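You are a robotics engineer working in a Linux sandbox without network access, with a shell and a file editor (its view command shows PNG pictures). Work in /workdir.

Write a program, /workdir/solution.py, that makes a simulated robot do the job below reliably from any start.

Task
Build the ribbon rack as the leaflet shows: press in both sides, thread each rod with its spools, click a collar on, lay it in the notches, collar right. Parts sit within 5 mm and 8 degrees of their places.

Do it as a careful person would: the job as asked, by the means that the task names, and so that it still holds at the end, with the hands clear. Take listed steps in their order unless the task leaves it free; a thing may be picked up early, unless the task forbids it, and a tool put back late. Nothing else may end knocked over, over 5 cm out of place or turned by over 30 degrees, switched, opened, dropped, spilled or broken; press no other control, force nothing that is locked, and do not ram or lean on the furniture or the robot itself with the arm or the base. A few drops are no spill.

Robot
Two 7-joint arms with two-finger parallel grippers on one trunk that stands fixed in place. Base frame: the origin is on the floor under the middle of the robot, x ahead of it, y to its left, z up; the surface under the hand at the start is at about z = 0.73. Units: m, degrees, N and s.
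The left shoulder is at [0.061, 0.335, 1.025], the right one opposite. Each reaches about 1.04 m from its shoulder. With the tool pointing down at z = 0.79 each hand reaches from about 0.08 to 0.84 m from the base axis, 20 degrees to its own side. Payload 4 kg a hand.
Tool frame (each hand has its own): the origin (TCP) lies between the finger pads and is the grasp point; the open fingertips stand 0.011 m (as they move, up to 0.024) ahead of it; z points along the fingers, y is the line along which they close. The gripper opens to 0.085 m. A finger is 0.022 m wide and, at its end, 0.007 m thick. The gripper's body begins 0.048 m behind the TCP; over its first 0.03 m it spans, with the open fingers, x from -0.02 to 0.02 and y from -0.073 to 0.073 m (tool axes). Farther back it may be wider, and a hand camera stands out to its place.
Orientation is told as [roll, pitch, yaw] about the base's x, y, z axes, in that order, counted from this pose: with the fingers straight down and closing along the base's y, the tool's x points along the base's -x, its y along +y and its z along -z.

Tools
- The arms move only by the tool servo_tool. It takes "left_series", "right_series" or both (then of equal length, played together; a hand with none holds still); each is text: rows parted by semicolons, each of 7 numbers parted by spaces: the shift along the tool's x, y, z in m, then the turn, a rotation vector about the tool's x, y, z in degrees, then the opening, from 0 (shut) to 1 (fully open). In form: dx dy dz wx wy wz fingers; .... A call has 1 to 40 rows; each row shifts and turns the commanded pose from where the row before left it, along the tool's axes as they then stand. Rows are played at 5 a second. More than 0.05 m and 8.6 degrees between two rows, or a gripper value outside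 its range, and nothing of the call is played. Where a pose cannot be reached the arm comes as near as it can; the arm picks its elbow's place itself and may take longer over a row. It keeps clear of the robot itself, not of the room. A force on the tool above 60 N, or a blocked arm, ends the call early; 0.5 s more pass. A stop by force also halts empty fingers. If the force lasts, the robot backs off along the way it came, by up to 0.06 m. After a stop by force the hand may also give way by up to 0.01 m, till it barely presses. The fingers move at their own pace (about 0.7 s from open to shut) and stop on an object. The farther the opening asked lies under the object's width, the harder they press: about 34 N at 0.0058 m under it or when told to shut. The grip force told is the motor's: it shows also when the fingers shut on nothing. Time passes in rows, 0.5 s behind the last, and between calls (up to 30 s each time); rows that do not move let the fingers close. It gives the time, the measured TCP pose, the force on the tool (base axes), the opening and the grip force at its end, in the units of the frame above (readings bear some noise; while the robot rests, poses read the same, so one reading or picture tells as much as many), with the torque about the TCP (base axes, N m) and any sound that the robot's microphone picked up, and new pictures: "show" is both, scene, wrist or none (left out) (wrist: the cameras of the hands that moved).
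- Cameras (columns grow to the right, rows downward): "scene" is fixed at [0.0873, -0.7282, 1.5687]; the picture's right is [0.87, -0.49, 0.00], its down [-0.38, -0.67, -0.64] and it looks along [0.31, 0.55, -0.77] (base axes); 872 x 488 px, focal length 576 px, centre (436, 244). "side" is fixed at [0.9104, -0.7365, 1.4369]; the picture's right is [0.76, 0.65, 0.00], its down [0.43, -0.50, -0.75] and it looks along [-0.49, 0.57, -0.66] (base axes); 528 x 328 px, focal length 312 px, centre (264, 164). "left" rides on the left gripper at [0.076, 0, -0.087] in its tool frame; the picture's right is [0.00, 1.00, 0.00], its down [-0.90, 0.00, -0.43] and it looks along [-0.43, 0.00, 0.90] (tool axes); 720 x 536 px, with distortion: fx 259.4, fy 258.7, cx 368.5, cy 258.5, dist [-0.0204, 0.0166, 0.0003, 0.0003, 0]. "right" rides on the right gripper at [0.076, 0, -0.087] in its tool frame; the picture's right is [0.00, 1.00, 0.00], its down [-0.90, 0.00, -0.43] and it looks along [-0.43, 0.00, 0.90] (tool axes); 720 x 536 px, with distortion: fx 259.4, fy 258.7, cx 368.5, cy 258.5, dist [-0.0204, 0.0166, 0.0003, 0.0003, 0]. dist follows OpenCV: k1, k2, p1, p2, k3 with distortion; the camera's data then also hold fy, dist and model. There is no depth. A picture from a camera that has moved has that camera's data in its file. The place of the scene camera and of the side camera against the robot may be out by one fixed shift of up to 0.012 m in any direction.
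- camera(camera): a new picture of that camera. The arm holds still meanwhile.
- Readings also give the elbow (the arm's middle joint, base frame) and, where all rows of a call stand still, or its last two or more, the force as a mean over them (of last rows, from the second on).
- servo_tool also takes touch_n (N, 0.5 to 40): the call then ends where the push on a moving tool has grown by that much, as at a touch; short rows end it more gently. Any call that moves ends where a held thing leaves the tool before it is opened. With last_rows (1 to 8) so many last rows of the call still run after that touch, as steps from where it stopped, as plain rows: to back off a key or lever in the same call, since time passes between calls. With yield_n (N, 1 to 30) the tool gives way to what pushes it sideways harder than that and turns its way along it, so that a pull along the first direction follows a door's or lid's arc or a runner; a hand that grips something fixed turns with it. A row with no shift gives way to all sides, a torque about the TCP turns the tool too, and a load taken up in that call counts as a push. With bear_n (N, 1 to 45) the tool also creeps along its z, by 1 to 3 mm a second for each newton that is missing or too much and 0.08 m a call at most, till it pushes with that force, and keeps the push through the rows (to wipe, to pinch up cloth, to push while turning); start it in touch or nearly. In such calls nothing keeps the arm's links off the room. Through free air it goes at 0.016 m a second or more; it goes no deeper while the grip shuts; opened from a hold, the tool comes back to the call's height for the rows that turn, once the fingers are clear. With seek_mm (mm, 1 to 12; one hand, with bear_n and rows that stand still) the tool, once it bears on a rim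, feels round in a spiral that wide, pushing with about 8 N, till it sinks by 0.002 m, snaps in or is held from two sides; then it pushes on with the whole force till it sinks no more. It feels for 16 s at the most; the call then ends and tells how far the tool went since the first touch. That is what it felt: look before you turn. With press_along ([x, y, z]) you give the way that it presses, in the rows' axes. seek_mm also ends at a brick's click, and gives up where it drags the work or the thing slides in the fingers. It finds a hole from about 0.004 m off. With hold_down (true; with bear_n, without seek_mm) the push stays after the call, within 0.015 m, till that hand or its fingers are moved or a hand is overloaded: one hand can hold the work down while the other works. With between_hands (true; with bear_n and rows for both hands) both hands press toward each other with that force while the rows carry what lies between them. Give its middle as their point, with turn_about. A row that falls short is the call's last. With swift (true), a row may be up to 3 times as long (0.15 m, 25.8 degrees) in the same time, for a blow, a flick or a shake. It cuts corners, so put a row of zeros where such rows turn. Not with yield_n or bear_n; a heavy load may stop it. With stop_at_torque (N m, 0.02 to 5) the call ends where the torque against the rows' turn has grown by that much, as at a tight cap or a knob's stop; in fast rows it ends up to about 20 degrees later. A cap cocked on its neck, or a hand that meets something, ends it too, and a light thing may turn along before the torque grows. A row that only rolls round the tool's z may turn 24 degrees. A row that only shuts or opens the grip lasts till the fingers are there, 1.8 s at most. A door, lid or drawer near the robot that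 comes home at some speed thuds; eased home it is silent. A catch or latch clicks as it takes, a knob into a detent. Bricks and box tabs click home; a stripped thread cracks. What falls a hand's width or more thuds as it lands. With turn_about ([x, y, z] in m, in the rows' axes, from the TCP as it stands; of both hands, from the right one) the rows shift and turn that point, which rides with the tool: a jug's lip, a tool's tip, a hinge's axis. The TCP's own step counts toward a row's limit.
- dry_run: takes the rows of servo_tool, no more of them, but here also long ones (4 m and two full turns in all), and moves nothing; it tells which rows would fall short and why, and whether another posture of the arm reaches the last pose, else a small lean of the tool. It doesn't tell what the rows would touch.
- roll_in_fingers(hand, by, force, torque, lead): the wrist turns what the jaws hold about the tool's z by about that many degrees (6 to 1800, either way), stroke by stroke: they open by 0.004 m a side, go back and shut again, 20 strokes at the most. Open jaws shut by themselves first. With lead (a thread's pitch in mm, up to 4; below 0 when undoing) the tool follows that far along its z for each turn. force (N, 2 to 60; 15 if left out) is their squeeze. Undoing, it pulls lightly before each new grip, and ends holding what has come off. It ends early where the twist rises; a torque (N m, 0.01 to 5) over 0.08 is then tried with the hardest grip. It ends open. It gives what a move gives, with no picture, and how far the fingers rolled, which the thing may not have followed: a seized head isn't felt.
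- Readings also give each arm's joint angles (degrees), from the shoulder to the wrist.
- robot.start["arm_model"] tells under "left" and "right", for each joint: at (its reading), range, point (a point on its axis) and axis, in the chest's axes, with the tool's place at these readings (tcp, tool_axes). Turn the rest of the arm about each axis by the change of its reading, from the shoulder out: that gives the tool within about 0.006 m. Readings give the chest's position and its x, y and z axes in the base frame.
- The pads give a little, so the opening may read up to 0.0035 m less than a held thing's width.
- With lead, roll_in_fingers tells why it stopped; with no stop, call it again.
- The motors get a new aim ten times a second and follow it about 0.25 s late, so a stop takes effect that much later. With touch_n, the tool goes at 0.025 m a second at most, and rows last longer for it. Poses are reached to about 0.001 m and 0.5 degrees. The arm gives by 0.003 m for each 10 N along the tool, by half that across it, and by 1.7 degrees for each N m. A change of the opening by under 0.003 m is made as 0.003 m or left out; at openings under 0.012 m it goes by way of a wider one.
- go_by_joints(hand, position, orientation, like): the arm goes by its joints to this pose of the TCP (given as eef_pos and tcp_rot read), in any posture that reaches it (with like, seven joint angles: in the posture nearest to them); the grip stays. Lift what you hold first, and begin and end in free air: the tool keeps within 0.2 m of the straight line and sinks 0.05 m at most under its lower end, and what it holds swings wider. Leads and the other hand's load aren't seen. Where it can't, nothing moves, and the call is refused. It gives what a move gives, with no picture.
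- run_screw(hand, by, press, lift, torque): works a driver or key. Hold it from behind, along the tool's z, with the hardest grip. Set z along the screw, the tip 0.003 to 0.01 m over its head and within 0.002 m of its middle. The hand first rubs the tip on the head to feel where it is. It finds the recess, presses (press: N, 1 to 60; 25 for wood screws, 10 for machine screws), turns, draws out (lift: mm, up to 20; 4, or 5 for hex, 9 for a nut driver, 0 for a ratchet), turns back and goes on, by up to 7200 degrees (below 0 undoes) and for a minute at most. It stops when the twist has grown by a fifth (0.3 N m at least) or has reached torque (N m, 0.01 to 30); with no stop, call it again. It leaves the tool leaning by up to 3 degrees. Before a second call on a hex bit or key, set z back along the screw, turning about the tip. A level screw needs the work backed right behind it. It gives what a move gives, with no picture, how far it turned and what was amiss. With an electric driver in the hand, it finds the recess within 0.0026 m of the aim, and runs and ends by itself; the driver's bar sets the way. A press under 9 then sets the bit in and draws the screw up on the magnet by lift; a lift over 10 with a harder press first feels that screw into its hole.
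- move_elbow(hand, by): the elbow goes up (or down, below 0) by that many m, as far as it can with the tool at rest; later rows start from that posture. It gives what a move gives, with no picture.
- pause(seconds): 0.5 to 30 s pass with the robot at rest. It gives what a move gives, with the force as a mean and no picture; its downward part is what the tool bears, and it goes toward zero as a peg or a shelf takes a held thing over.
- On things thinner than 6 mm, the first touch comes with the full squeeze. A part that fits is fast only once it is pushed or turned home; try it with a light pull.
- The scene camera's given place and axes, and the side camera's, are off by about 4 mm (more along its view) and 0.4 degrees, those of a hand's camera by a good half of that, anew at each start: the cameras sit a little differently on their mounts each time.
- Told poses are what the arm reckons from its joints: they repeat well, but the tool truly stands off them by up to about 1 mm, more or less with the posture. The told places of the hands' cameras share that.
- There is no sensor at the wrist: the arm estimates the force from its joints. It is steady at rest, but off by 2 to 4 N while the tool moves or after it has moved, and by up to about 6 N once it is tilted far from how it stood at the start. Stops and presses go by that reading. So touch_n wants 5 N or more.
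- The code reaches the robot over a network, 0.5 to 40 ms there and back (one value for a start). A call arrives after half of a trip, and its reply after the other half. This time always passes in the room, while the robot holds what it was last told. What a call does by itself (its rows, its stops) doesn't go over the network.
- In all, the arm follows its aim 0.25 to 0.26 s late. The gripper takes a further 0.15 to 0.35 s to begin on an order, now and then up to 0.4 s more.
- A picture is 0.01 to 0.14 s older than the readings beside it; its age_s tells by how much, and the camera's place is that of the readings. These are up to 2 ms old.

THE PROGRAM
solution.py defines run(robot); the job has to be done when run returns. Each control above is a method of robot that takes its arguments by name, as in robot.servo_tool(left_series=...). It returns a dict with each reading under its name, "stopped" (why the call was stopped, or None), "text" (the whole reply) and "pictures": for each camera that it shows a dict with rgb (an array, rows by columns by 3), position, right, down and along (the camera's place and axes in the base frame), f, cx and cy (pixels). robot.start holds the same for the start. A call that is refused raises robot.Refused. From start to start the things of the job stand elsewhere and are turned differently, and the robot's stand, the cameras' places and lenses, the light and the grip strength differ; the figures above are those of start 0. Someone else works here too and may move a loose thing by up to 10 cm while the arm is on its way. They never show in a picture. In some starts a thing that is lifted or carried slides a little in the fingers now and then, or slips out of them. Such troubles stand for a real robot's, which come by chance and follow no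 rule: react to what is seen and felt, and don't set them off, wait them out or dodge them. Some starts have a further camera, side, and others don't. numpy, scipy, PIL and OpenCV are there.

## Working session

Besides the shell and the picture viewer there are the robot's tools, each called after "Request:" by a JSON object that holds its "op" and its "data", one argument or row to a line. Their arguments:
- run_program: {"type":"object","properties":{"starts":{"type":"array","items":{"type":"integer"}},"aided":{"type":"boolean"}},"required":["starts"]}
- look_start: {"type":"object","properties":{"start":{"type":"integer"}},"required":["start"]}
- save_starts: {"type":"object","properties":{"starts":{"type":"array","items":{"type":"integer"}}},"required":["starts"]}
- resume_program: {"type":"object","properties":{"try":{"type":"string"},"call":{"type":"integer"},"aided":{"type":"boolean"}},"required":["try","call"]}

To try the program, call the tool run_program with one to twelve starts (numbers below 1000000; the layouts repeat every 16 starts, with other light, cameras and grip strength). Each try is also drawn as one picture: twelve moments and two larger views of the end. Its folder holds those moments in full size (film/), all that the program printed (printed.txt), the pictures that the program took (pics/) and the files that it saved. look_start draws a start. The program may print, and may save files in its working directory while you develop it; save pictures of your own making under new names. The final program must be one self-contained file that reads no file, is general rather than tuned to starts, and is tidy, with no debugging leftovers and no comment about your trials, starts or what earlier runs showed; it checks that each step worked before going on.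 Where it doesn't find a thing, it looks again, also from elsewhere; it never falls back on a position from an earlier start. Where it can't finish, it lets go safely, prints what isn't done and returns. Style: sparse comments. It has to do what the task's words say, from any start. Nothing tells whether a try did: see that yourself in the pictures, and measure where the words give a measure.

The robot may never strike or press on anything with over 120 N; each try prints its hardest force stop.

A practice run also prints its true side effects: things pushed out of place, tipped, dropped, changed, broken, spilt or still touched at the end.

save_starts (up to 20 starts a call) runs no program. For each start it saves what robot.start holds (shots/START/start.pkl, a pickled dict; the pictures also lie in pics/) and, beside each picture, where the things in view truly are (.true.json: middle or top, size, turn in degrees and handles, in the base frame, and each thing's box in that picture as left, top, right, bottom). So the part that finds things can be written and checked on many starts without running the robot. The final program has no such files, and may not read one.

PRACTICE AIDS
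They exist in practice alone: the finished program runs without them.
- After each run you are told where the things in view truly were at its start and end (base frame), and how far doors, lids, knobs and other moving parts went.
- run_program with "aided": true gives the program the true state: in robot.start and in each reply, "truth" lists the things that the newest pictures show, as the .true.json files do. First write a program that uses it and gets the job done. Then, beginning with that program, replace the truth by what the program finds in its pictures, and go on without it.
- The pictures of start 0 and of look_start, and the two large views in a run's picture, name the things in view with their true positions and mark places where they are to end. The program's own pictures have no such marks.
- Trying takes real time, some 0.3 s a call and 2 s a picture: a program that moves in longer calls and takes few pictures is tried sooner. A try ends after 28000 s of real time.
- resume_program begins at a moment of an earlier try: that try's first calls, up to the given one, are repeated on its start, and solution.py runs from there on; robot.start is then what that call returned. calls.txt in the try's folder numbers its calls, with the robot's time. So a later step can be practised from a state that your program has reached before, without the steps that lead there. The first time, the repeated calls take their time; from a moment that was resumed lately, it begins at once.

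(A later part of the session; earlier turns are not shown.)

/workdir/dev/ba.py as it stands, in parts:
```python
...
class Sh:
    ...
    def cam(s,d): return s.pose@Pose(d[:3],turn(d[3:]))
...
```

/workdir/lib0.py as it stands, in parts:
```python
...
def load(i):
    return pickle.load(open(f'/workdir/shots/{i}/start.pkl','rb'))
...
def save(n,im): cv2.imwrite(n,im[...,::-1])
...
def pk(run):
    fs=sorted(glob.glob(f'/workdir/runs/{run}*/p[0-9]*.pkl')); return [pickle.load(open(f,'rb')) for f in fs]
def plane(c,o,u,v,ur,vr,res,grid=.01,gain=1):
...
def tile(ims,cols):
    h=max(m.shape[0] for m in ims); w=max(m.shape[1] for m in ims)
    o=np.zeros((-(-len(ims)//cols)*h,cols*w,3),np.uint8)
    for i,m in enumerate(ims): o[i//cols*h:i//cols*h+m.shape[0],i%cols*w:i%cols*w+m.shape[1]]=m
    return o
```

View /workdir/v/m.png

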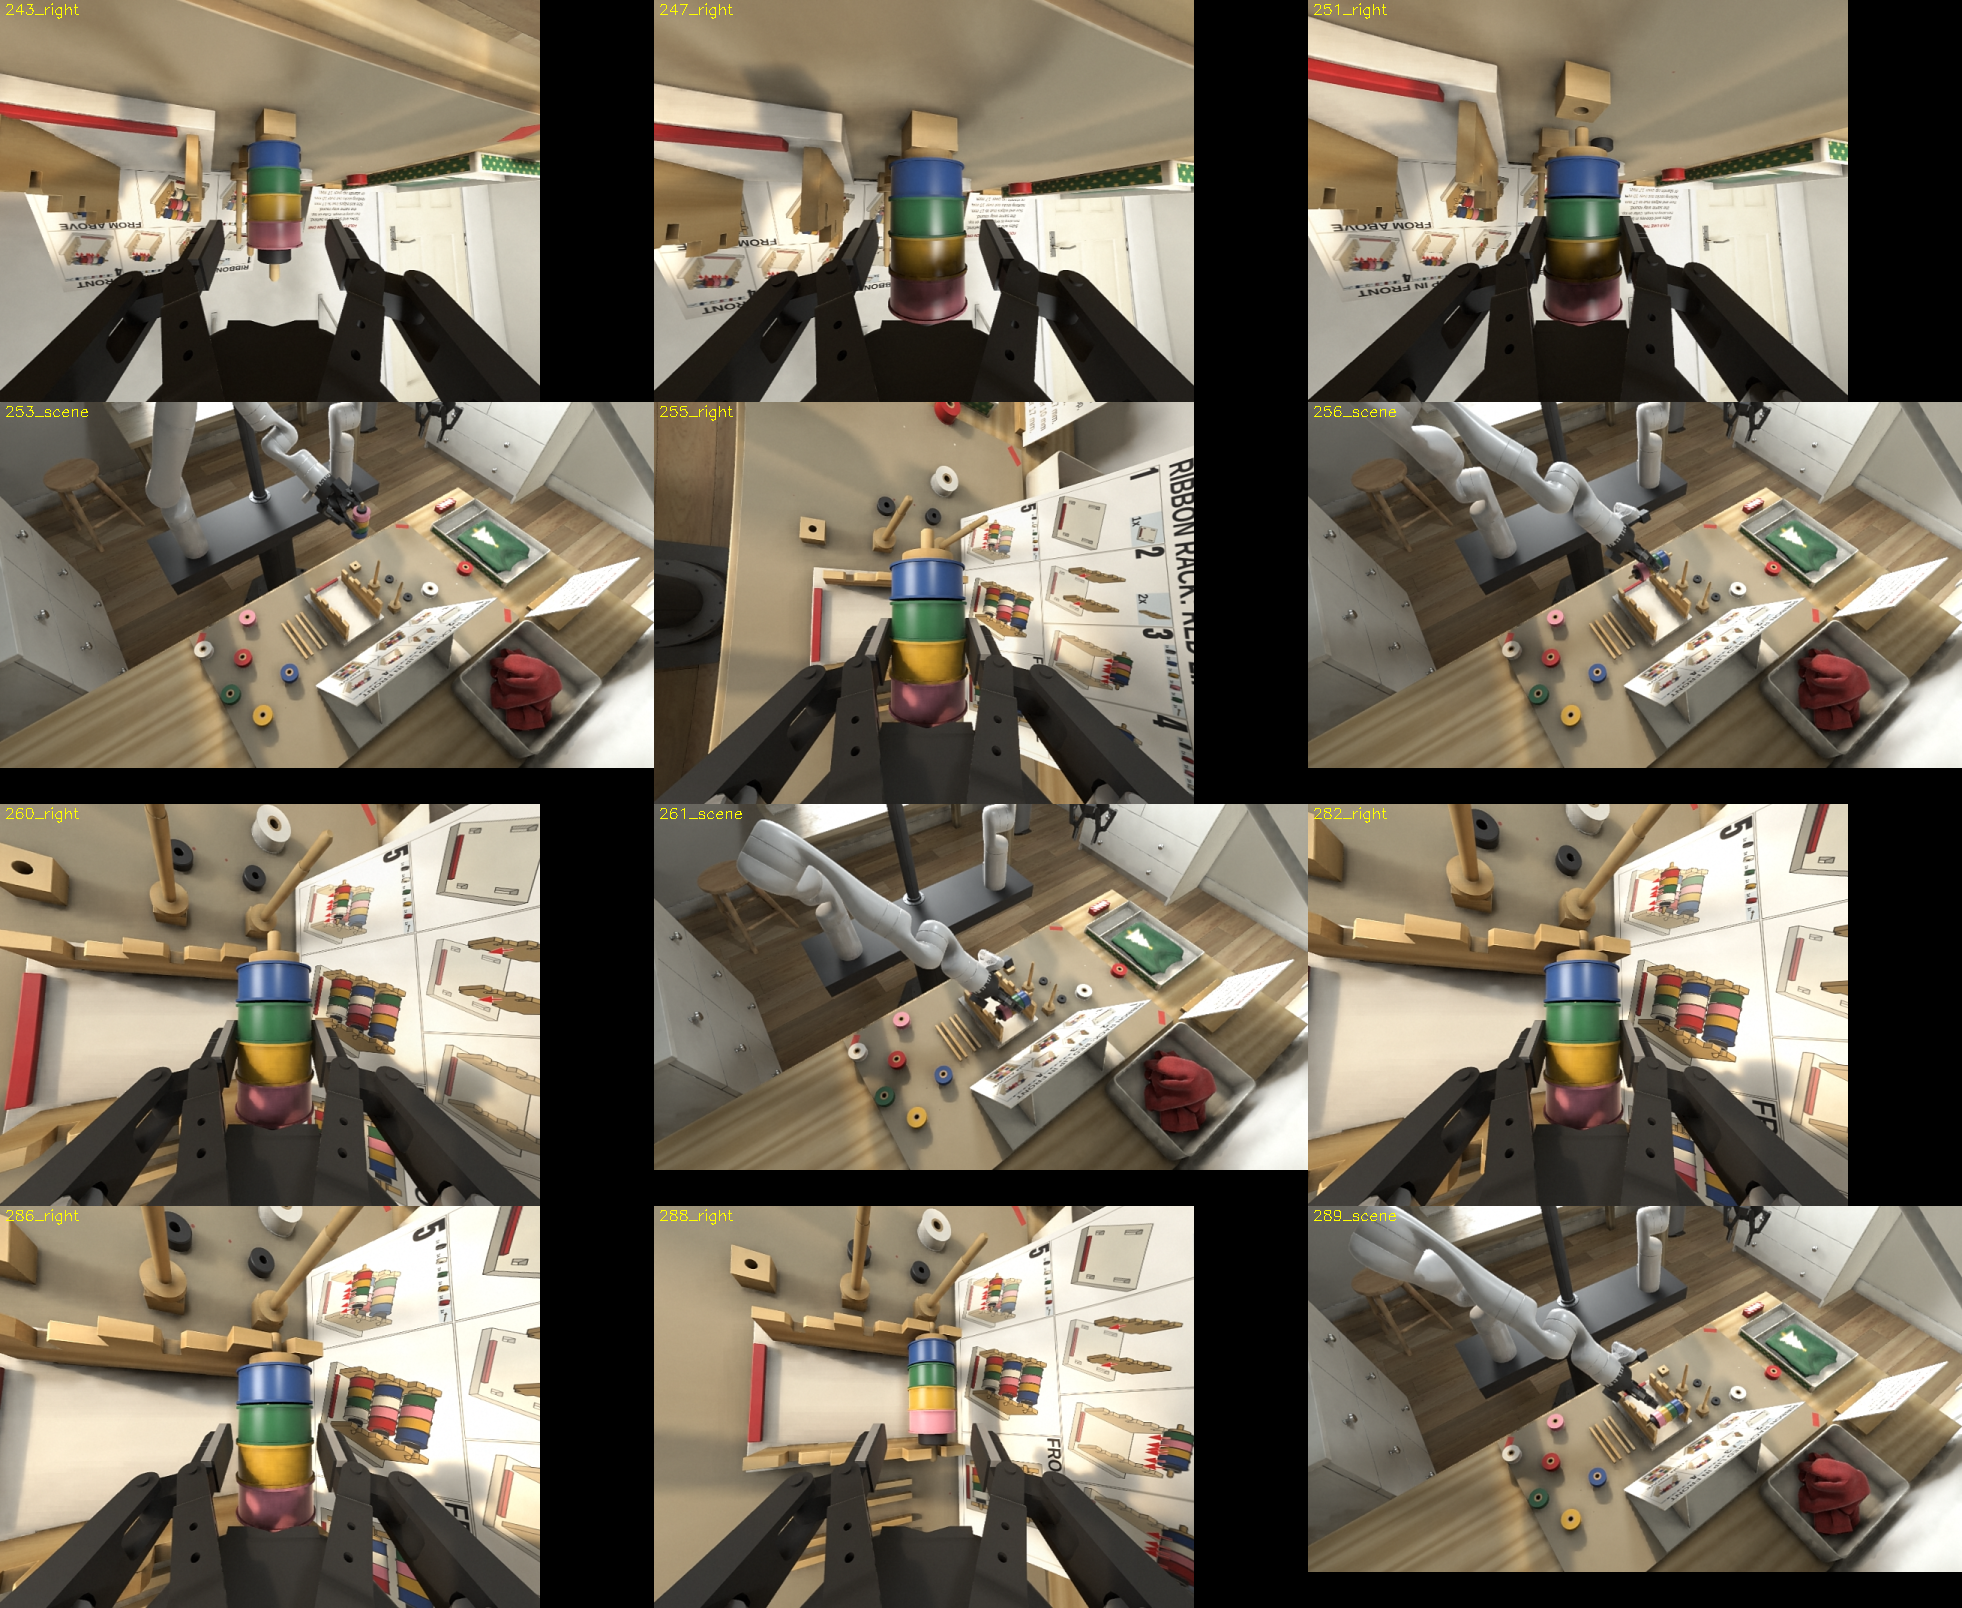

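```bash
cd /workdir; cat > dev/m1.py <<'E'
import sys; sys.path.insert(0,'/workdir/dev')
from ba import *
cal=pickle.load(open('/workdir/dev/cal003.pkl','rb'))
def fixd(p,h):
    q=Sh(p,h).cam(cal[h]); c=dict(p); c.update(position=q.p,right=q.R[:,0],down=q.R[:,1],along=q.R[:,2]); return c
D=pk('003')[:-1]; C=[fixd(d['pic'],'right' if i<9 else 'left') for i,d in enumerate(D)]
D2=pk('002'); C2=[fixd(d['pic'],'right' if i<11 else 'left') for i,d in enumerate(D2[:-1])]
b=np.array([.5748,-.0488,.739])
if __name__=='__main__':
    for t in (25,28,30,32):
      ims=[]
    a=np.radians(30)
    ims=[plane(c,b+[.155,0,0],[0,-1,0],[np.sin(a),0,np.cos(a)],(-.26,.26),(-.03,.39),.0008,grid=.02) for c in (C2[2],C2[4],C[14],C[15],C[6],C[16])]
    save('v/m.png',tile(ims,3))
    ims=[plane(c,b,[0,-1,0],[1,0,0],(-.8,.0),(-.3,.5),.0012,grid=.05) for c in (C2[11],C[16],load(4)['pictures']['scene'])]
    save('v/m2.png',tile(ims,3))
E
python3 dev/m1.py
```

```text
(no output)
```

View /workdir/v/m.png

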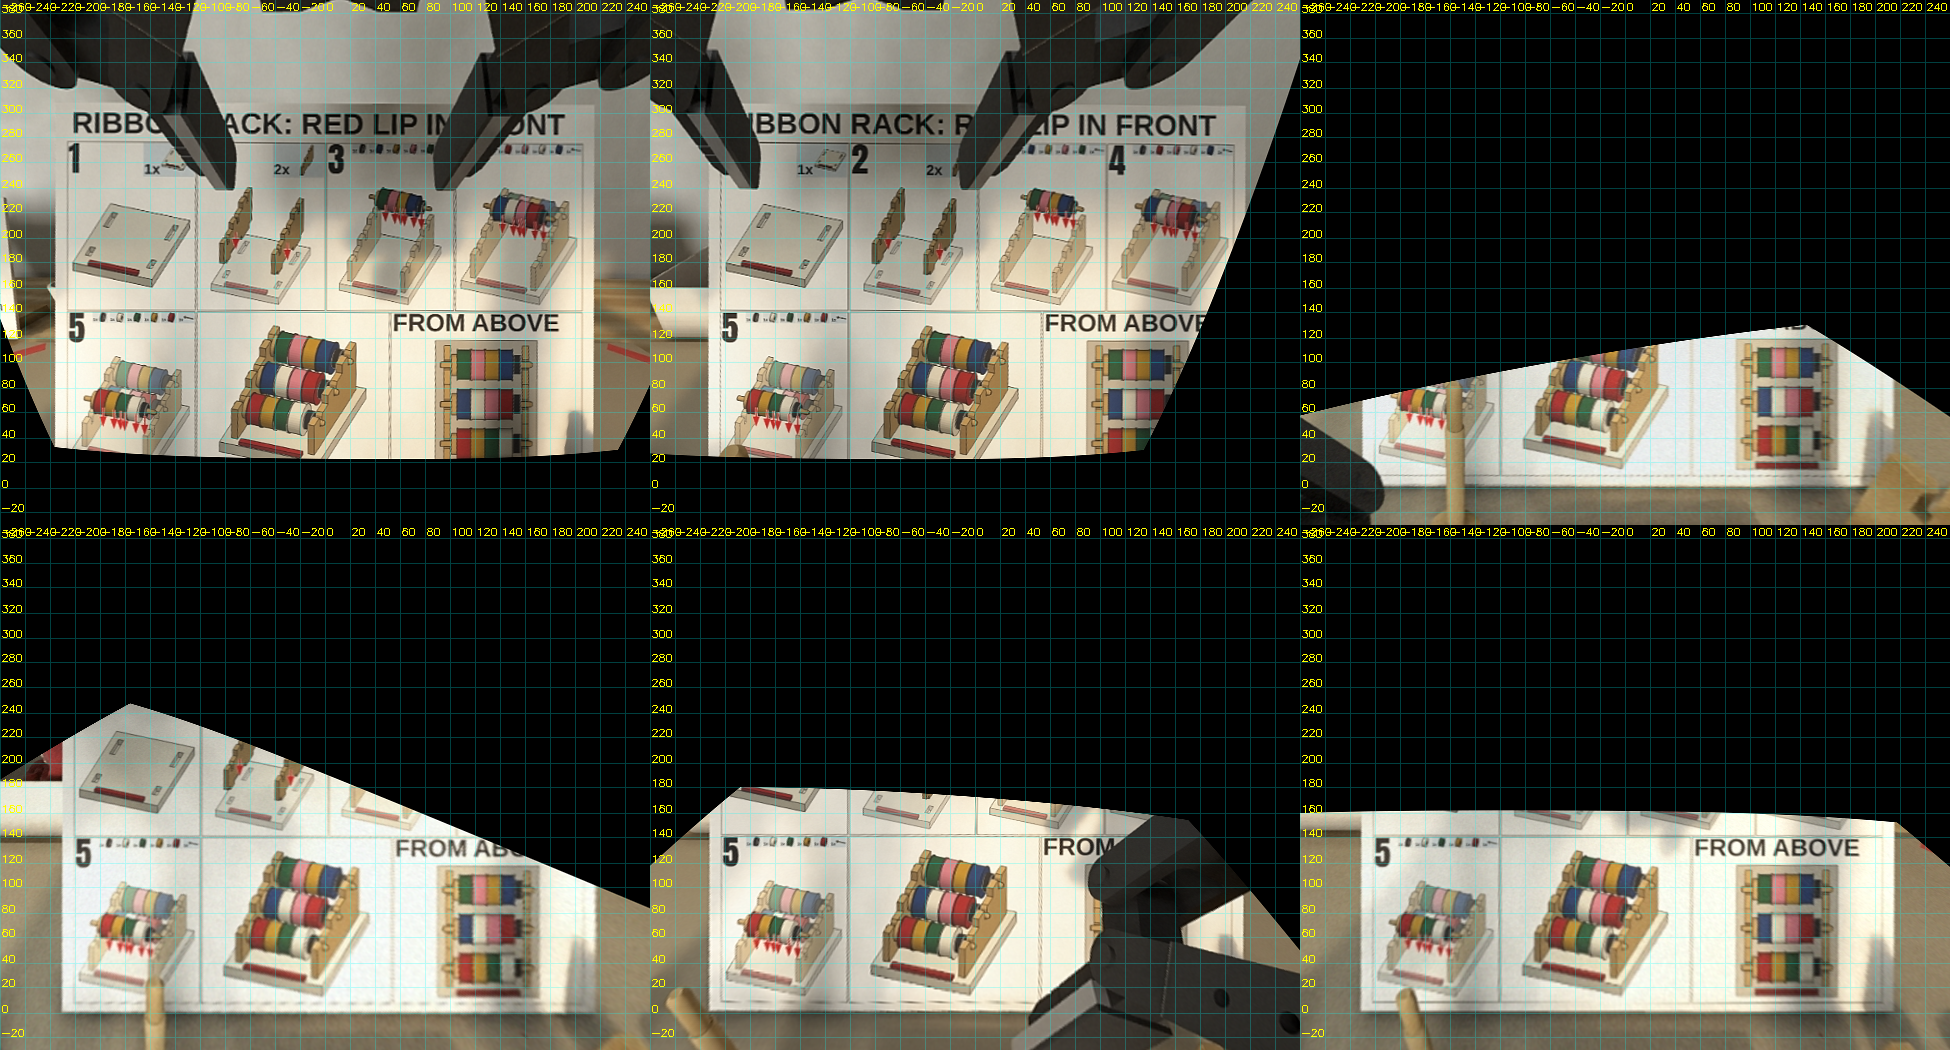

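View /workdir/v/m2.png

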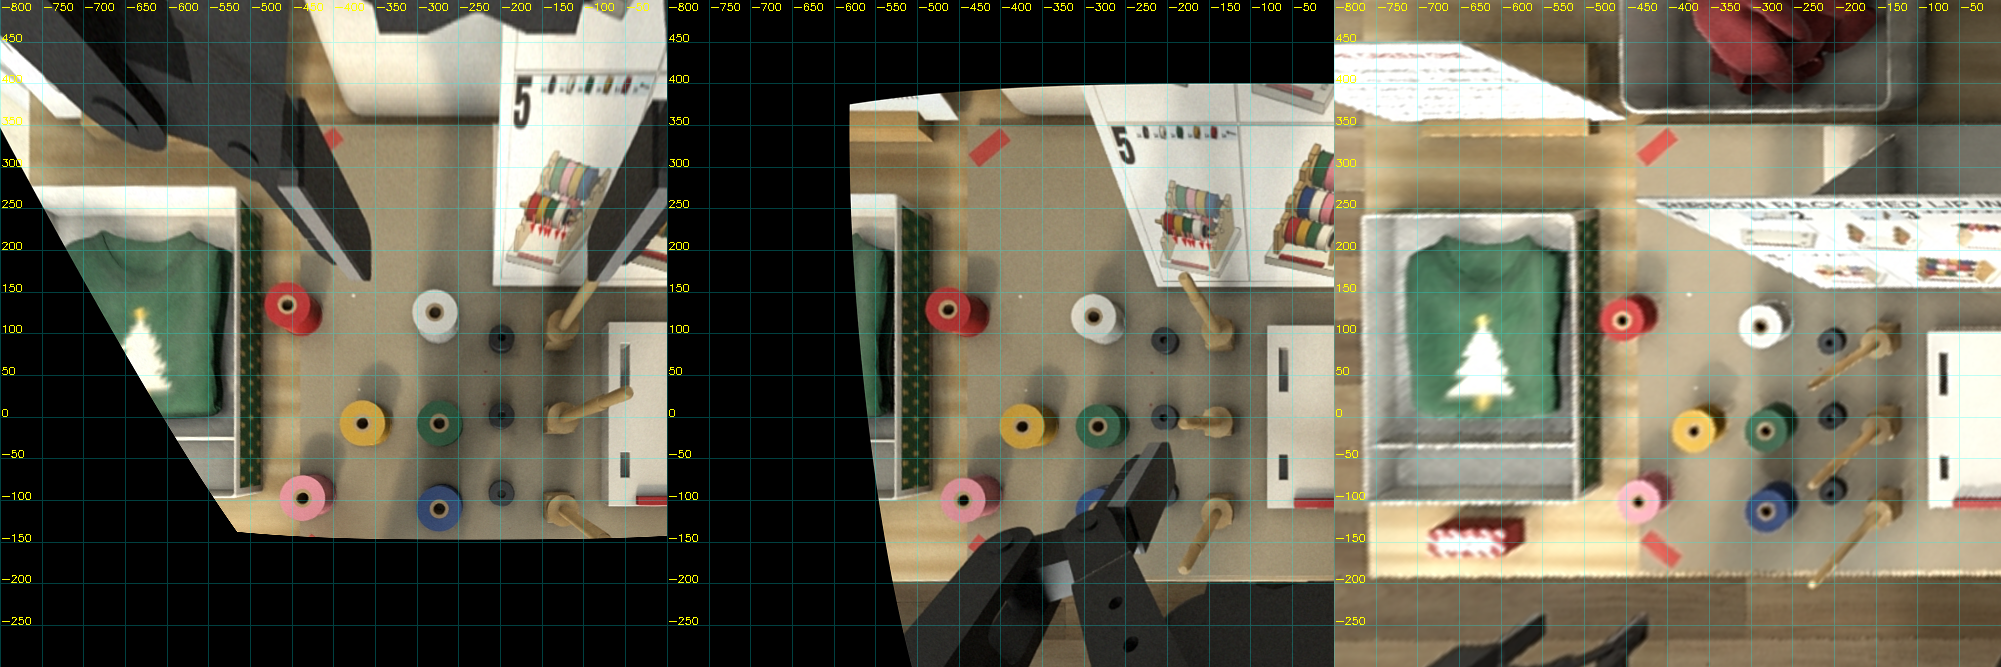

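```bash
cd /workdir && ls -la . dev src runs && cat src/00_head.py && cat dev/base.py && cat dev/kin0.py
```

```text
.:
total 52
drwxr-xr-x  9 agent agent 4096 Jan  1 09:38 .
drwxr-xr-x 22 root  root  4096 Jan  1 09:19 ..
drwxr-xr-x  2 agent agent 4096 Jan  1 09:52 dev
-rw-r--r--  1 agent agent 2417 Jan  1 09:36 lib0.py
-rw-r--r--  1 agent agent  608 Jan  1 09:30 mont.py
drwxr-xr-x  2 agent agent 4096 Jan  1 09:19 pics
drwxr-xr-x  7 agent agent 4096 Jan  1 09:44 runs
drwxr-xr-x 18 agent agent 4096 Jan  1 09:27 shots
-rw-r--r--  1 agent agent 7764 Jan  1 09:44 solution.py
drwxr-xr-x  2 agent agent 4096 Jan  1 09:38 src
drwxr-xr-x  3 agent agent 4096 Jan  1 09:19 start0
drwxr-xr-x  2 agent agent 4096 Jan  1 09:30 v

dev:
total 56
drwxr-xr-x 2 agent agent 4096 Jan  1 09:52 .
drwxr-xr-x 9 agent agent 4096 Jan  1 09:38 ..
-rw-r--r-- 1 agent agent 4287 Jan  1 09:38 ba.py
-rw-r--r-- 1 agent agent 2045 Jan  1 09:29 base.py
-rw-r--r-- 1 agent agent  293 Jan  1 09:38 cal003.pkl
-rw-r--r-- 1 agent agent 1215 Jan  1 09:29 e1.py
-rw-r--r-- 1 agent agent 1542 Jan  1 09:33 e2.py
-rw-r--r-- 1 agent agent  947 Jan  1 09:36 e3.py
-rw-r--r-- 1 agent agent 2803 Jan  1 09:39 e4.py
-rw-r--r-- 1 agent agent  539 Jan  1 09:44 e4h.py
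-rw-r--r-- 1 agent agent 2317 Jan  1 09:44 e5.py
-rw-r--r-- 1 agent agent 2863 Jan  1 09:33 kin0.py
-rw-r--r-- 1 agent agent  883 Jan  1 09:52 m1.py

runs:
total 28
drwxr-xr-x 7 agent agent 4096 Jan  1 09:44 .
drwxr-xr-x 9 agent agent 4096 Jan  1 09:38 ..
drwxr-xr-x 4 agent agent 4096 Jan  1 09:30 002_start4
drwxr-xr-x 4 agent agent 4096 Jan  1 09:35 003_start4
drwxr-xr-x 4 agent agent 4096 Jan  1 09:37 004_start4
drwxr-xr-x 4 agent agent 4096 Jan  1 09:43 005_start4
drwxr-xr-x 4 agent agent 4096 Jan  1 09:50 006_start4

src:
total 12
drwxr-xr-x 2 agent agent 4096 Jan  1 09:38 .
drwxr-xr-x 9 agent agent 4096 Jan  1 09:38 ..
-rw-r--r-- 1 agent agent 1793 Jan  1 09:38 00_head.py
import itertools

import cv2
import numpy as np
from scipy import ndimage
from scipy.spatial.transform import Rotation

UP = np.array([0.0, 0.0, 1.0])
TOOL_DOWN = np.diag([-1.0, 1.0, -1.0])
HANDS = ("left", "right")


def vec(*values):
    return np.array(values, float)


def unit(v):
    return v / np.linalg.norm(v, axis=-1, keepdims=True)


def turn(rotvec):
    return cv2.Rodrigues(np.asarray(rotvec, float))[0]


def turn_of(R):
    return Rotation.from_matrix(R).as_rotvec()


def yawed(degrees):
    return turn(UP * np.radians(degrees))


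def angle(a, b):
    return np.degrees(np.arccos(np.clip(unit(a) @ unit(b), -1, 1)))


def swing(a, b):
    """The least turn that takes direction a to direction b."""
    axis = np.cross(a, b)
    size = np.linalg.norm(axis)
    if size < 1e-9:
        return np.eye(3) if a @ b > 0 else turn(np.pi * unit(np.cross(a, [0.3, 0.5, 0.8])))
    return turn(axis / size * np.radians(angle(a, b)))


class Pose:
    def __init__(self, p, R=None):
        self.p = np.array(p, float)
        self.R = np.eye(3) if R is None else np.array(R, float)

    def __matmul__(self, other):
        if isinstance(other, Pose):
            return Pose(self.p + self.R @ other.p, self.R @ other.R)
        return np.asarray(other, float) @ self.R.T + self.p

    @property
    def inv(self):
        return Pose(-self.R.T @ self.p, self.R.T)

    @property
    def axis(self):
        return self.R[:, 2]

    def local(self, points):
        return (np.asarray(points, float) - self.p) @ self.R

    def shifted(self, by):
        return Pose(self.p + by, self.R)

    def nudged(self, twist):
        return Pose(self.p + twist[:3], turn(twist[3:]) @ self.R)

    def twist_to(self, other):
        return np.r_[other.p - self.p, turn_of(other.R @ self.R.T)]
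import numpy as np, cv2, pickle
from scipy.spatial.transform import Rotation as Rot
R0=np.diag([-1.,1.,-1.])
def rpy(r,p,y): return Rot.from_euler('xyz',[r,p,y],degrees=True).as_matrix()@R0
class B:
    def __init__(s,robot):
        s.r=robot; s.last=robot.start; s.n=0
        s.g={h:min(1,robot.start[h+'_finger_gap']/.085) for h in('left','right')}
    def pose(s,h):
        return np.array(s.last[h+'_eef_pos']), rpy(*s.last[h+'_tcp_rot'])
    def rows(s,h,p,R,g,step=.03,ang=7):
        p0,Ra=s.pose(h); p=np.array(p,float)
        w=Rot.from_matrix(Ra.T@R).as_rotvec()
        n=int(max(1,np.ceil(np.linalg.norm(p-p0)/step),np.ceil(np.degrees(np.linalg.norm(w))/ang)))
        out=[]
        for i in range(n):
            Ri=Ra@Rot.from_rotvec(w*i/n).as_matrix()
            out.append([*(Ri.T@(p-p0)/n),*np.degrees(w/n),g])
        return out
    def play(s,h,rows,**k):
        for i in range(0,len(rows),40):
            s.last=s.r.servo_tool(**{h+'_series':';'.join(' '.join('%.5f'%v for v in r) for r in rows[i:i+40])},**k)
            if s.last['stopped']: print('STOP',s.last['stopped']); break
        return s.last
    def go(s,h,p,R=None,g=None,step=.03,ang=7,tail=0,**k):
        if R is None: R=s.pose(h)[1]
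        if g is not None: s.g[h]=g
        r=s.play(h,s.rows(h,p,R,s.g[h],step,ang)+[[0]*6+[s.g[h]]]*tail,**k)
        q,Q=s.pose(h)
        print(h,'t',r['time_s'],'err mm',np.round((q-p)*1e3,1),'deg',np.round(np.degrees(Rot.from_matrix(Q@R.T).as_rotvec()),1),'F',r[h+'_contact_force'],'T',r[h+'_ft_torque'],'gap',r[h+'_finger_gap'],r[h+'_finger_force'],r[h+'_joint angles'])
        return r
    def grip(s,h,g,n=1):
        s.g[h]=g; r=s.play(h,[[0]*6+[g]]*n); print(h,'gap',r[h+'_finger_gap'],r[h+'_finger_force'],'F',r[h+'_contact_force']); return r
    def pic(s,c,tag=''):
        r=s.r.camera(camera=c); p=r['pictures'][c]
        pickle.dump({'pic':p,'truth':r.get('truth'),'read':{k:v for k,v in r.items() if k not in('pictures','truth')}},open('p%02d_%s%s.pkl'%(s.n,c,tag),'wb')); s.n+=1
        return p
def rotm(a,t):
    K=np.array([[0,-a[2],a[1]],[a[2],0,-a[0]],[-a[1],a[0],0]])
    return np.eye(3)+np.sin(t)*K+(1-np.cos(t))*K@K
class Kin:
    def __init__(s,start,h):
        m=start['arm_model'][h]; C=np.array(start['chest axes']).T; c=np.array(start['chest position'])
        s.q0=np.radians(m['at']); s.lim=np.radians(m['range'])
        s.pt=np.array(m['point'])@C.T+c; s.ax=np.array(m['axis'])@C.T; s.ax/=np.linalg.norm(s.ax,axis=1)[:,None]
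        s.p=C@m['tcp']+c; s.R=C@np.array(m['tool_axes']).T
    def fk(s,q):
        R=np.eye(3); t=np.zeros(3); P=[];A=[]
        for i in range(7):
            P.append(R@s.pt[i]+t); A.append(R@s.ax[i])
            Q=rotm(s.ax[i],q[i]-s.q0[i]); t=t+R@(s.pt[i]-Q@s.pt[i]); R=R@Q
        return R@s.p+t,R@s.R,np.array(P),np.array(A)
    def ik(s,p,R,q):
        q=np.array(q,float)
        for it in range(150):
            x,Q,P,A=s.fk(q)
            e=np.r_[p-x,.3*Rot.from_matrix(R@Q.T).as_rotvec()]
            J=np.vstack([np.cross(A,x-P).T,.3*A.T])
            Ji=J.T@np.linalg.inv(J@J.T+1e-4*np.eye(6))
            mid=s.lim.mean(1); half=(s.lim[:,1]-s.lim[:,0])/2
            g=-((q-mid)/half)**5*.3+np.r_[np.cross(A[:3],P[3]-P[:3])[:,2],0,0,0,0]*.5
            d=Ji@e+(np.eye(7)-Ji@J)@g*(it<120)
            q=np.clip(q+d*min(1,.3/np.abs(d).max()),s.lim[:,0]+.02,s.lim[:,1]-.02)
        return q,np.linalg.norm(e)
    def best(s,p,R):
        out=[]
        for j7 in (-2,0,2):
            for j5 in (-1,1):
                q,e=s.ik(p,R,[0,.6,0,1.4,j5*.3,1.2,j7])
                if e<1e-3:
                    m=np.minimum(q-s.lim[:,0],s.lim[:,1]-q).min()
                    out.append((min(m,.4)+(q[5]>0)*.2+s.fk(q)[2][3][2],list(q)))
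        return np.array(max(out)[1]) if out else None
def lean(az,t,top=True):
    """hand stands toward azimuth az, t degrees off vertical; camera on top or below"""
    a=np.radians(az); t=np.radians(t)
    u=np.array([np.cos(a),np.sin(a),0]); z=-(u*np.sin(t)+np.array([0,0,np.cos(t)]))
    x=(-u*np.cos(t)+np.array([0,0,np.sin(t)]))*(1 if top else -1)
    return np.c_[x,np.cross(z,x),z]
def gj(b,h,p,R):
    k=b.k[h]; q=k.best(np.array(p),R)
    if q is None: print('NO IK',h,p); return None
    e=Rot.from_matrix(R@R0).as_euler('xyz',degrees=True)
    t0=b.last['time_s']; q0=b.last[h+'_joint angles']
    try: r=b.r.go_by_joints(hand=h,position=[float(v) for v in p],orientation=[float(v) for v in e],like=[float(v) for v in np.degrees(q)])
    except b.r.Refused as x: print('REFUSED',x); return None
    b.last=r; pp,Q=b.pose(h)
    print('GJ',h,'dt %.1f'%(r['time_s']-t0),'from',q0,'want',np.degrees(q).round(),'got',r[h+'_joint angles'],'err',((pp-p)*1e3).round(1),r['stopped'],'fkerr',((k.fk(np.radians(r[h+'_joint angles']))[0]-pp)*1e3).round(1))
    return r
def setup(robot):
    b=B(robot); b.k={h:Kin(robot.start,h) for h in('left','right')}; return b
```

```bash
cd /workdir && cat lib0.py && cat dev/ba.py && cat mont.py
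```

```text
import numpy as np, pickle, json, cv2
def load(i):
    return pickle.load(open(f'/workdir/shots/{i}/start.pkl','rb'))
def truth(i):
    return json.load(open(f'/workdir/shots/{i}/pics/000_scene.true.json'))['things']
def proj(c,P):
    P=np.asarray(P,float)-np.asarray(c['position'])
    x=P@np.asarray(c['right']); y=P@np.asarray(c['down']); z=P@np.asarray(c['along'])
    x=x/z;y=y/z
    if 'dist' in c:
        k1,k2,p1,p2,k3=c['dist']; r=x*x+y*y; g=1+k1*r+k2*r*r+k3*r**3
        x,y=x*g+2*p1*x*y+p2*(r+2*x*x), y*g+p1*(r+2*y*y)+2*p2*x*y
    return np.stack([c['cx']+c['f']*x,c['cy']+c.get('fy',c['f'])*y],-1)
def ortho(c,x0,x1,y0,y1,z,res):
    xs=np.arange(x1,x0,-res); ys=np.arange(y1,y0,-res)
    X,Y=np.meshgrid(xs,ys,indexing='ij')
    uv=proj(c,np.stack([X,Y,np.full_like(X,z)],-1)).astype(np.float32)
    return cv2.remap(c['rgb'],uv[...,0],uv[...,1],cv2.INTER_CUBIC)
def save(n,im): cv2.imwrite(n,im[...,::-1])
import glob
def pk(run):
    fs=sorted(glob.glob(f'/workdir/runs/{run}*/p[0-9]*.pkl')); return [pickle.load(open(f,'rb')) for f in fs]
def plane(c,o,u,v,ur,vr,res,grid=.01,gain=1):
    us=np.arange(ur[0],ur[1],res); vs=np.arange(vr[1],vr[0],-res)
    U,V=np.meshgrid(us,vs)
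    P=np.array(o)+U[...,None]*np.array(u)+V[...,None]*np.array(v)
    uv=proj(c,P).astype(np.float32)
    im=cv2.remap(c['rgb'],uv[...,0],uv[...,1],cv2.INTER_CUBIC)
    im=np.clip(im*float(gain),0,255).astype(np.uint8)
    if grid:
        ov=im.copy()
        for g in np.arange(np.ceil(ur[0]/grid),ur[1]/grid):
            x=int(round((g*grid-ur[0])/res)); cv2.line(ov,(x,0),(x,im.shape[0]),(0,255,255),1)
        for g in np.arange(np.ceil(vr[0]/grid),vr[1]/grid):
            y=int(round((vr[1]-g*grid)/res)); cv2.line(ov,(0,y),(im.shape[1],y),(0,255,255),1)
        im=cv2.addWeighted(im,.75,ov,.25,0)
        for g in np.arange(np.ceil(ur[0]/grid),ur[1]/grid):
            x=int(round((g*grid-ur[0])/res)); cv2.putText(im,'%d'%round(g*grid*1e3),(x+1,10),0,.35,(255,255,0),1)
        for g in np.arange(np.ceil(vr[0]/grid),vr[1]/grid):
            y=int(round((vr[1]-g*grid)/res)); cv2.putText(im,'%d'%round(g*grid*1e3),(1,y-1),0,.35,(255,255,0),1)
    return im
def tile(ims,cols):
    h=max(m.shape[0] for m in ims); w=max(m.shape[1] for m in ims)
    o=np.zeros((-(-len(ims)//cols)*h,cols*w,3),np.uint8)
    for i,m in enumerate(ims): o[i//cols*h:i//cols*h+m.shape[0],i%cols*w:i%cols*w+m.shape[1]]=m
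    return o
import sys; sys.path.insert(0,'/workdir')
from lib0 import *
exec(open('/workdir/src/00_head.py').read())
from scipy.optimize import least_squares
class Sh:
    def __init__(s,p,hand):
        s.c=p; s.hand=hand; s.img=cv2.GaussianBlur(p['rgb'].astype(np.float32),(0,0),.7)
        s.pose=Pose(p['position'],Rotation.from_matrix(np.c_[p['right'],p['down'],p['along']]).as_matrix())
    def cam(s,d): return s.pose@Pose(d[:3],turn(d[3:]))
    def proj(s,P,d):
        q=s.cam(d); c=dict(s.c); c.update(position=q.p,right=q.R[:,0],down=q.R[:,1],along=q.R[:,2]); return proj(c,P)
def ring(c,r,n,z):
    a=np.arange(n)*2*np.pi/n; u=np.c_[np.cos(a),np.sin(a),0*a]
    return np.array([c[0],c[1],z])+r*u, np.c_[-u[:,1],u[:,0],0*a]
def seg(a,b,n):
    a=np.array(a,float);b=np.array(b,float); t=(np.arange(n)+1)/(n+1)
    return a+t[:,None]*(b-a), np.tile(unit(b-a),(n,1))
def rect(x0,x1,y0,y1,z,nx,ny):
    return [seg([x0,y0,z],[x1,y0,z],nx),seg([x1,y0,z],[x1,y1,z],ny),seg([x1,y1,z],[x0,y1,z],nx),seg([x0,y1,z],[x0,y0,z],ny)]
def find(sh,uv,n,reach):
    o=np.arange(-reach-1,reach+1.01,.5); t=np.c_[-n[:,1],n[:,0]]
    pr=0
    for k in(-1,0,1):
        q=(uv[:,None]+o[None,:,None]*n[:,None]+k*t[:,None]).astype(np.float32)
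        pr=pr+cv2.remap(sh.img,q[...,0],q[...,1],cv2.INTER_LINEAR)/3
    g=np.linalg.norm(pr[:,2:]-pr[:,:-2],axis=2); o=o[1:-1]
    pk=(g[:,1:-1]>=g[:,:-2])&(g[:,1:-1]>g[:,2:])
    sc=np.where(pk,g[:,1:-1]*np.exp(-.5*(o[1:-1]/reach*1.2)**2),0); i=sc.argmax(1)+1; r=np.arange(len(i))
    a,b,c=g[r,i-1],g[r,i],g[r,i+1]
    return o[i]+.25*(a-c)/np.minimum(a-2*b+c,-1e-6), np.where(sc.max(1)>0,b,0)
def free(uv):
    u=np.abs(uv[:,0]-368.5); v=uv[:,1]
    top=np.interp(u,[0,80,81,125,185,260,370],[420,420,290,290,355,365,480])
    return (v<top)&(v>6)&(uv[:,0]>6)&(uv[:,0]<714)
if __name__=='__main__':
    D=pk('003')[:-1]; S=[Sh(d['pic'],'right' if i<9 else 'left') for i,d in enumerate(D)]
    sp=[t['centre'][:2] for t in truth(4) if 'ribbon' in t['name']]
    X=dict(bx=.574,by=-.045,bz=.755,byaw=0,L=.105,W=.08,sy=.0615,sw=.0055,a0=-.071,a1=-.042,b0=.028,b1=.079,zs=.761,r0=.025,r1=.0105,r2=.0062,zc=.749,c0=.015,c1=.005)
    for h in HANDS:
        for k in range(6): X[h+str(k)]=0
    for i,p in enumerate(sp): X['sx%d'%i],X['sy%d'%i]=p
    for i in range(3): X['cx%d'%i],X['cy%d'%i]=.484+.09*i,.15
    N=list(X); x=np.array([X[k] for k in N],float)
    def model(x):
        X=dict(zip(N,x)); out=[]; tag=[]
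        B=Pose([X['bx'],X['by'],X['bz']],turn(UP*X['byaw']))
        e=rect(-X['L'],X['L'],-X['W'],X['W'],0,20,14)
        for s in(-1,1):
            e+=rect(X['a0'],X['a1'],s*X['sy']-X['sw'],s*X['sy']+X['sw'],0,5,2)+rect(X['b0'],X['b1'],s*X['sy']-X['sw'],s*X['sy']+X['sw'],0,9,2)
        out+=[(B@p,t@B.R.T) for p,t in e]
        for i in range(12):
            c=X['sx%d'%i],X['sy%d'%i]
            out+=[ring(c,X['r0'],24,X['zs']),ring(c,X['r1'],16,X['zs']),ring(c,X['r2'],12,X['zs'])]
        for i in range(3):
            c=X['cx%d'%i],X['cy%d'%i]
            out+=[ring(c,X['c0'],24,X['zc']),ring(c,X['c1'],12,X['zc'])]
        return np.vstack([o[0] for o in out]),np.vstack([o[1] for o in out]),{h:np.array([X[h+str(k)] for k in range(6)]) for h in HANDS}
    for reach in (6,4,3,2,1.5,1.5):
        P,T,d=model(x); obs=[]
        for sh in S:
            uv=sh.proj(P,d[sh.hand]); t=unit(sh.proj(P+1e-4*T,d[sh.hand])-uv); n=np.c_[t[:,1],-t[:,0]]
            loc=sh.pose.local(P); ok=free(uv)&(loc[:,2]>.05)&(np.abs(loc[:,:2]).max(1)<1.5*loc[:,2])&(unit(sh.pose.p-P)[:,2]>.55)
            i=np.flatnonzero(ok)
            if len(i)<5: continue
            o,g=find(sh,uv[i],n[i],reach); k=g>8
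            obs.append((sh,i[k],uv[i[k]]+o[k,None]*n[i[k]],n[i[k]]))
        def res(x,split=False):
            P,T,d=model(x); r=[((sh.proj(P[i],d[sh.hand])-e)*n).sum(1) for sh,i,e,n in obs]
            return r if split else np.concatenate(r)
        x=least_squares(res,x,loss='cauchy',f_scale=reach/4,x_scale=1e-3,max_nfev=8).x
        print(reach,[ '%.2f'%np.median(np.abs(r)) for r in res(x,True)])
    print({k:round(float(v)*1e3,2) for k,v in zip(N,x)})
    print(np.round((np.array([[x[N.index('sx%d'%i)],x[N.index('sy%d'%i)]] for i in range(12)])-sp)*1e3,1).tolist())
    pickle.dump(model(x)[2],open('/workdir/dev/cal003.pkl','wb'))
import sys,cv2,numpy as np
# mont.py out cols scale files...
out,cols,sc=sys.argv[1],int(sys.argv[2]),float(sys.argv[3])
ims=[cv2.imread(f) for f in sys.argv[4:]]
ims=[cv2.resize(m,None,fx=sc,fy=sc,interpolation=cv2.INTER_CUBIC if sc>1 else cv2.INTER_AREA) for m in ims]
h=max(m.shape[0] for m in ims); w=max(m.shape[1] for m in ims)
rows=(len(ims)+cols-1)//cols
o=np.zeros((rows*h,cols*w,3),np.uint8)
for i,(m,f) in enumerate(zip(ims,sys.argv[4:])):
    m=cv2.putText(m,f.split('/')[-1][:-4],(4,14),0,.5,(0,255,255),1)
    o[i//cols*h:i//cols*h+m.shape[0],i%cols*w:i%cols*w+m.shape[1]]=m
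cv2.imwrite(out,o)
```

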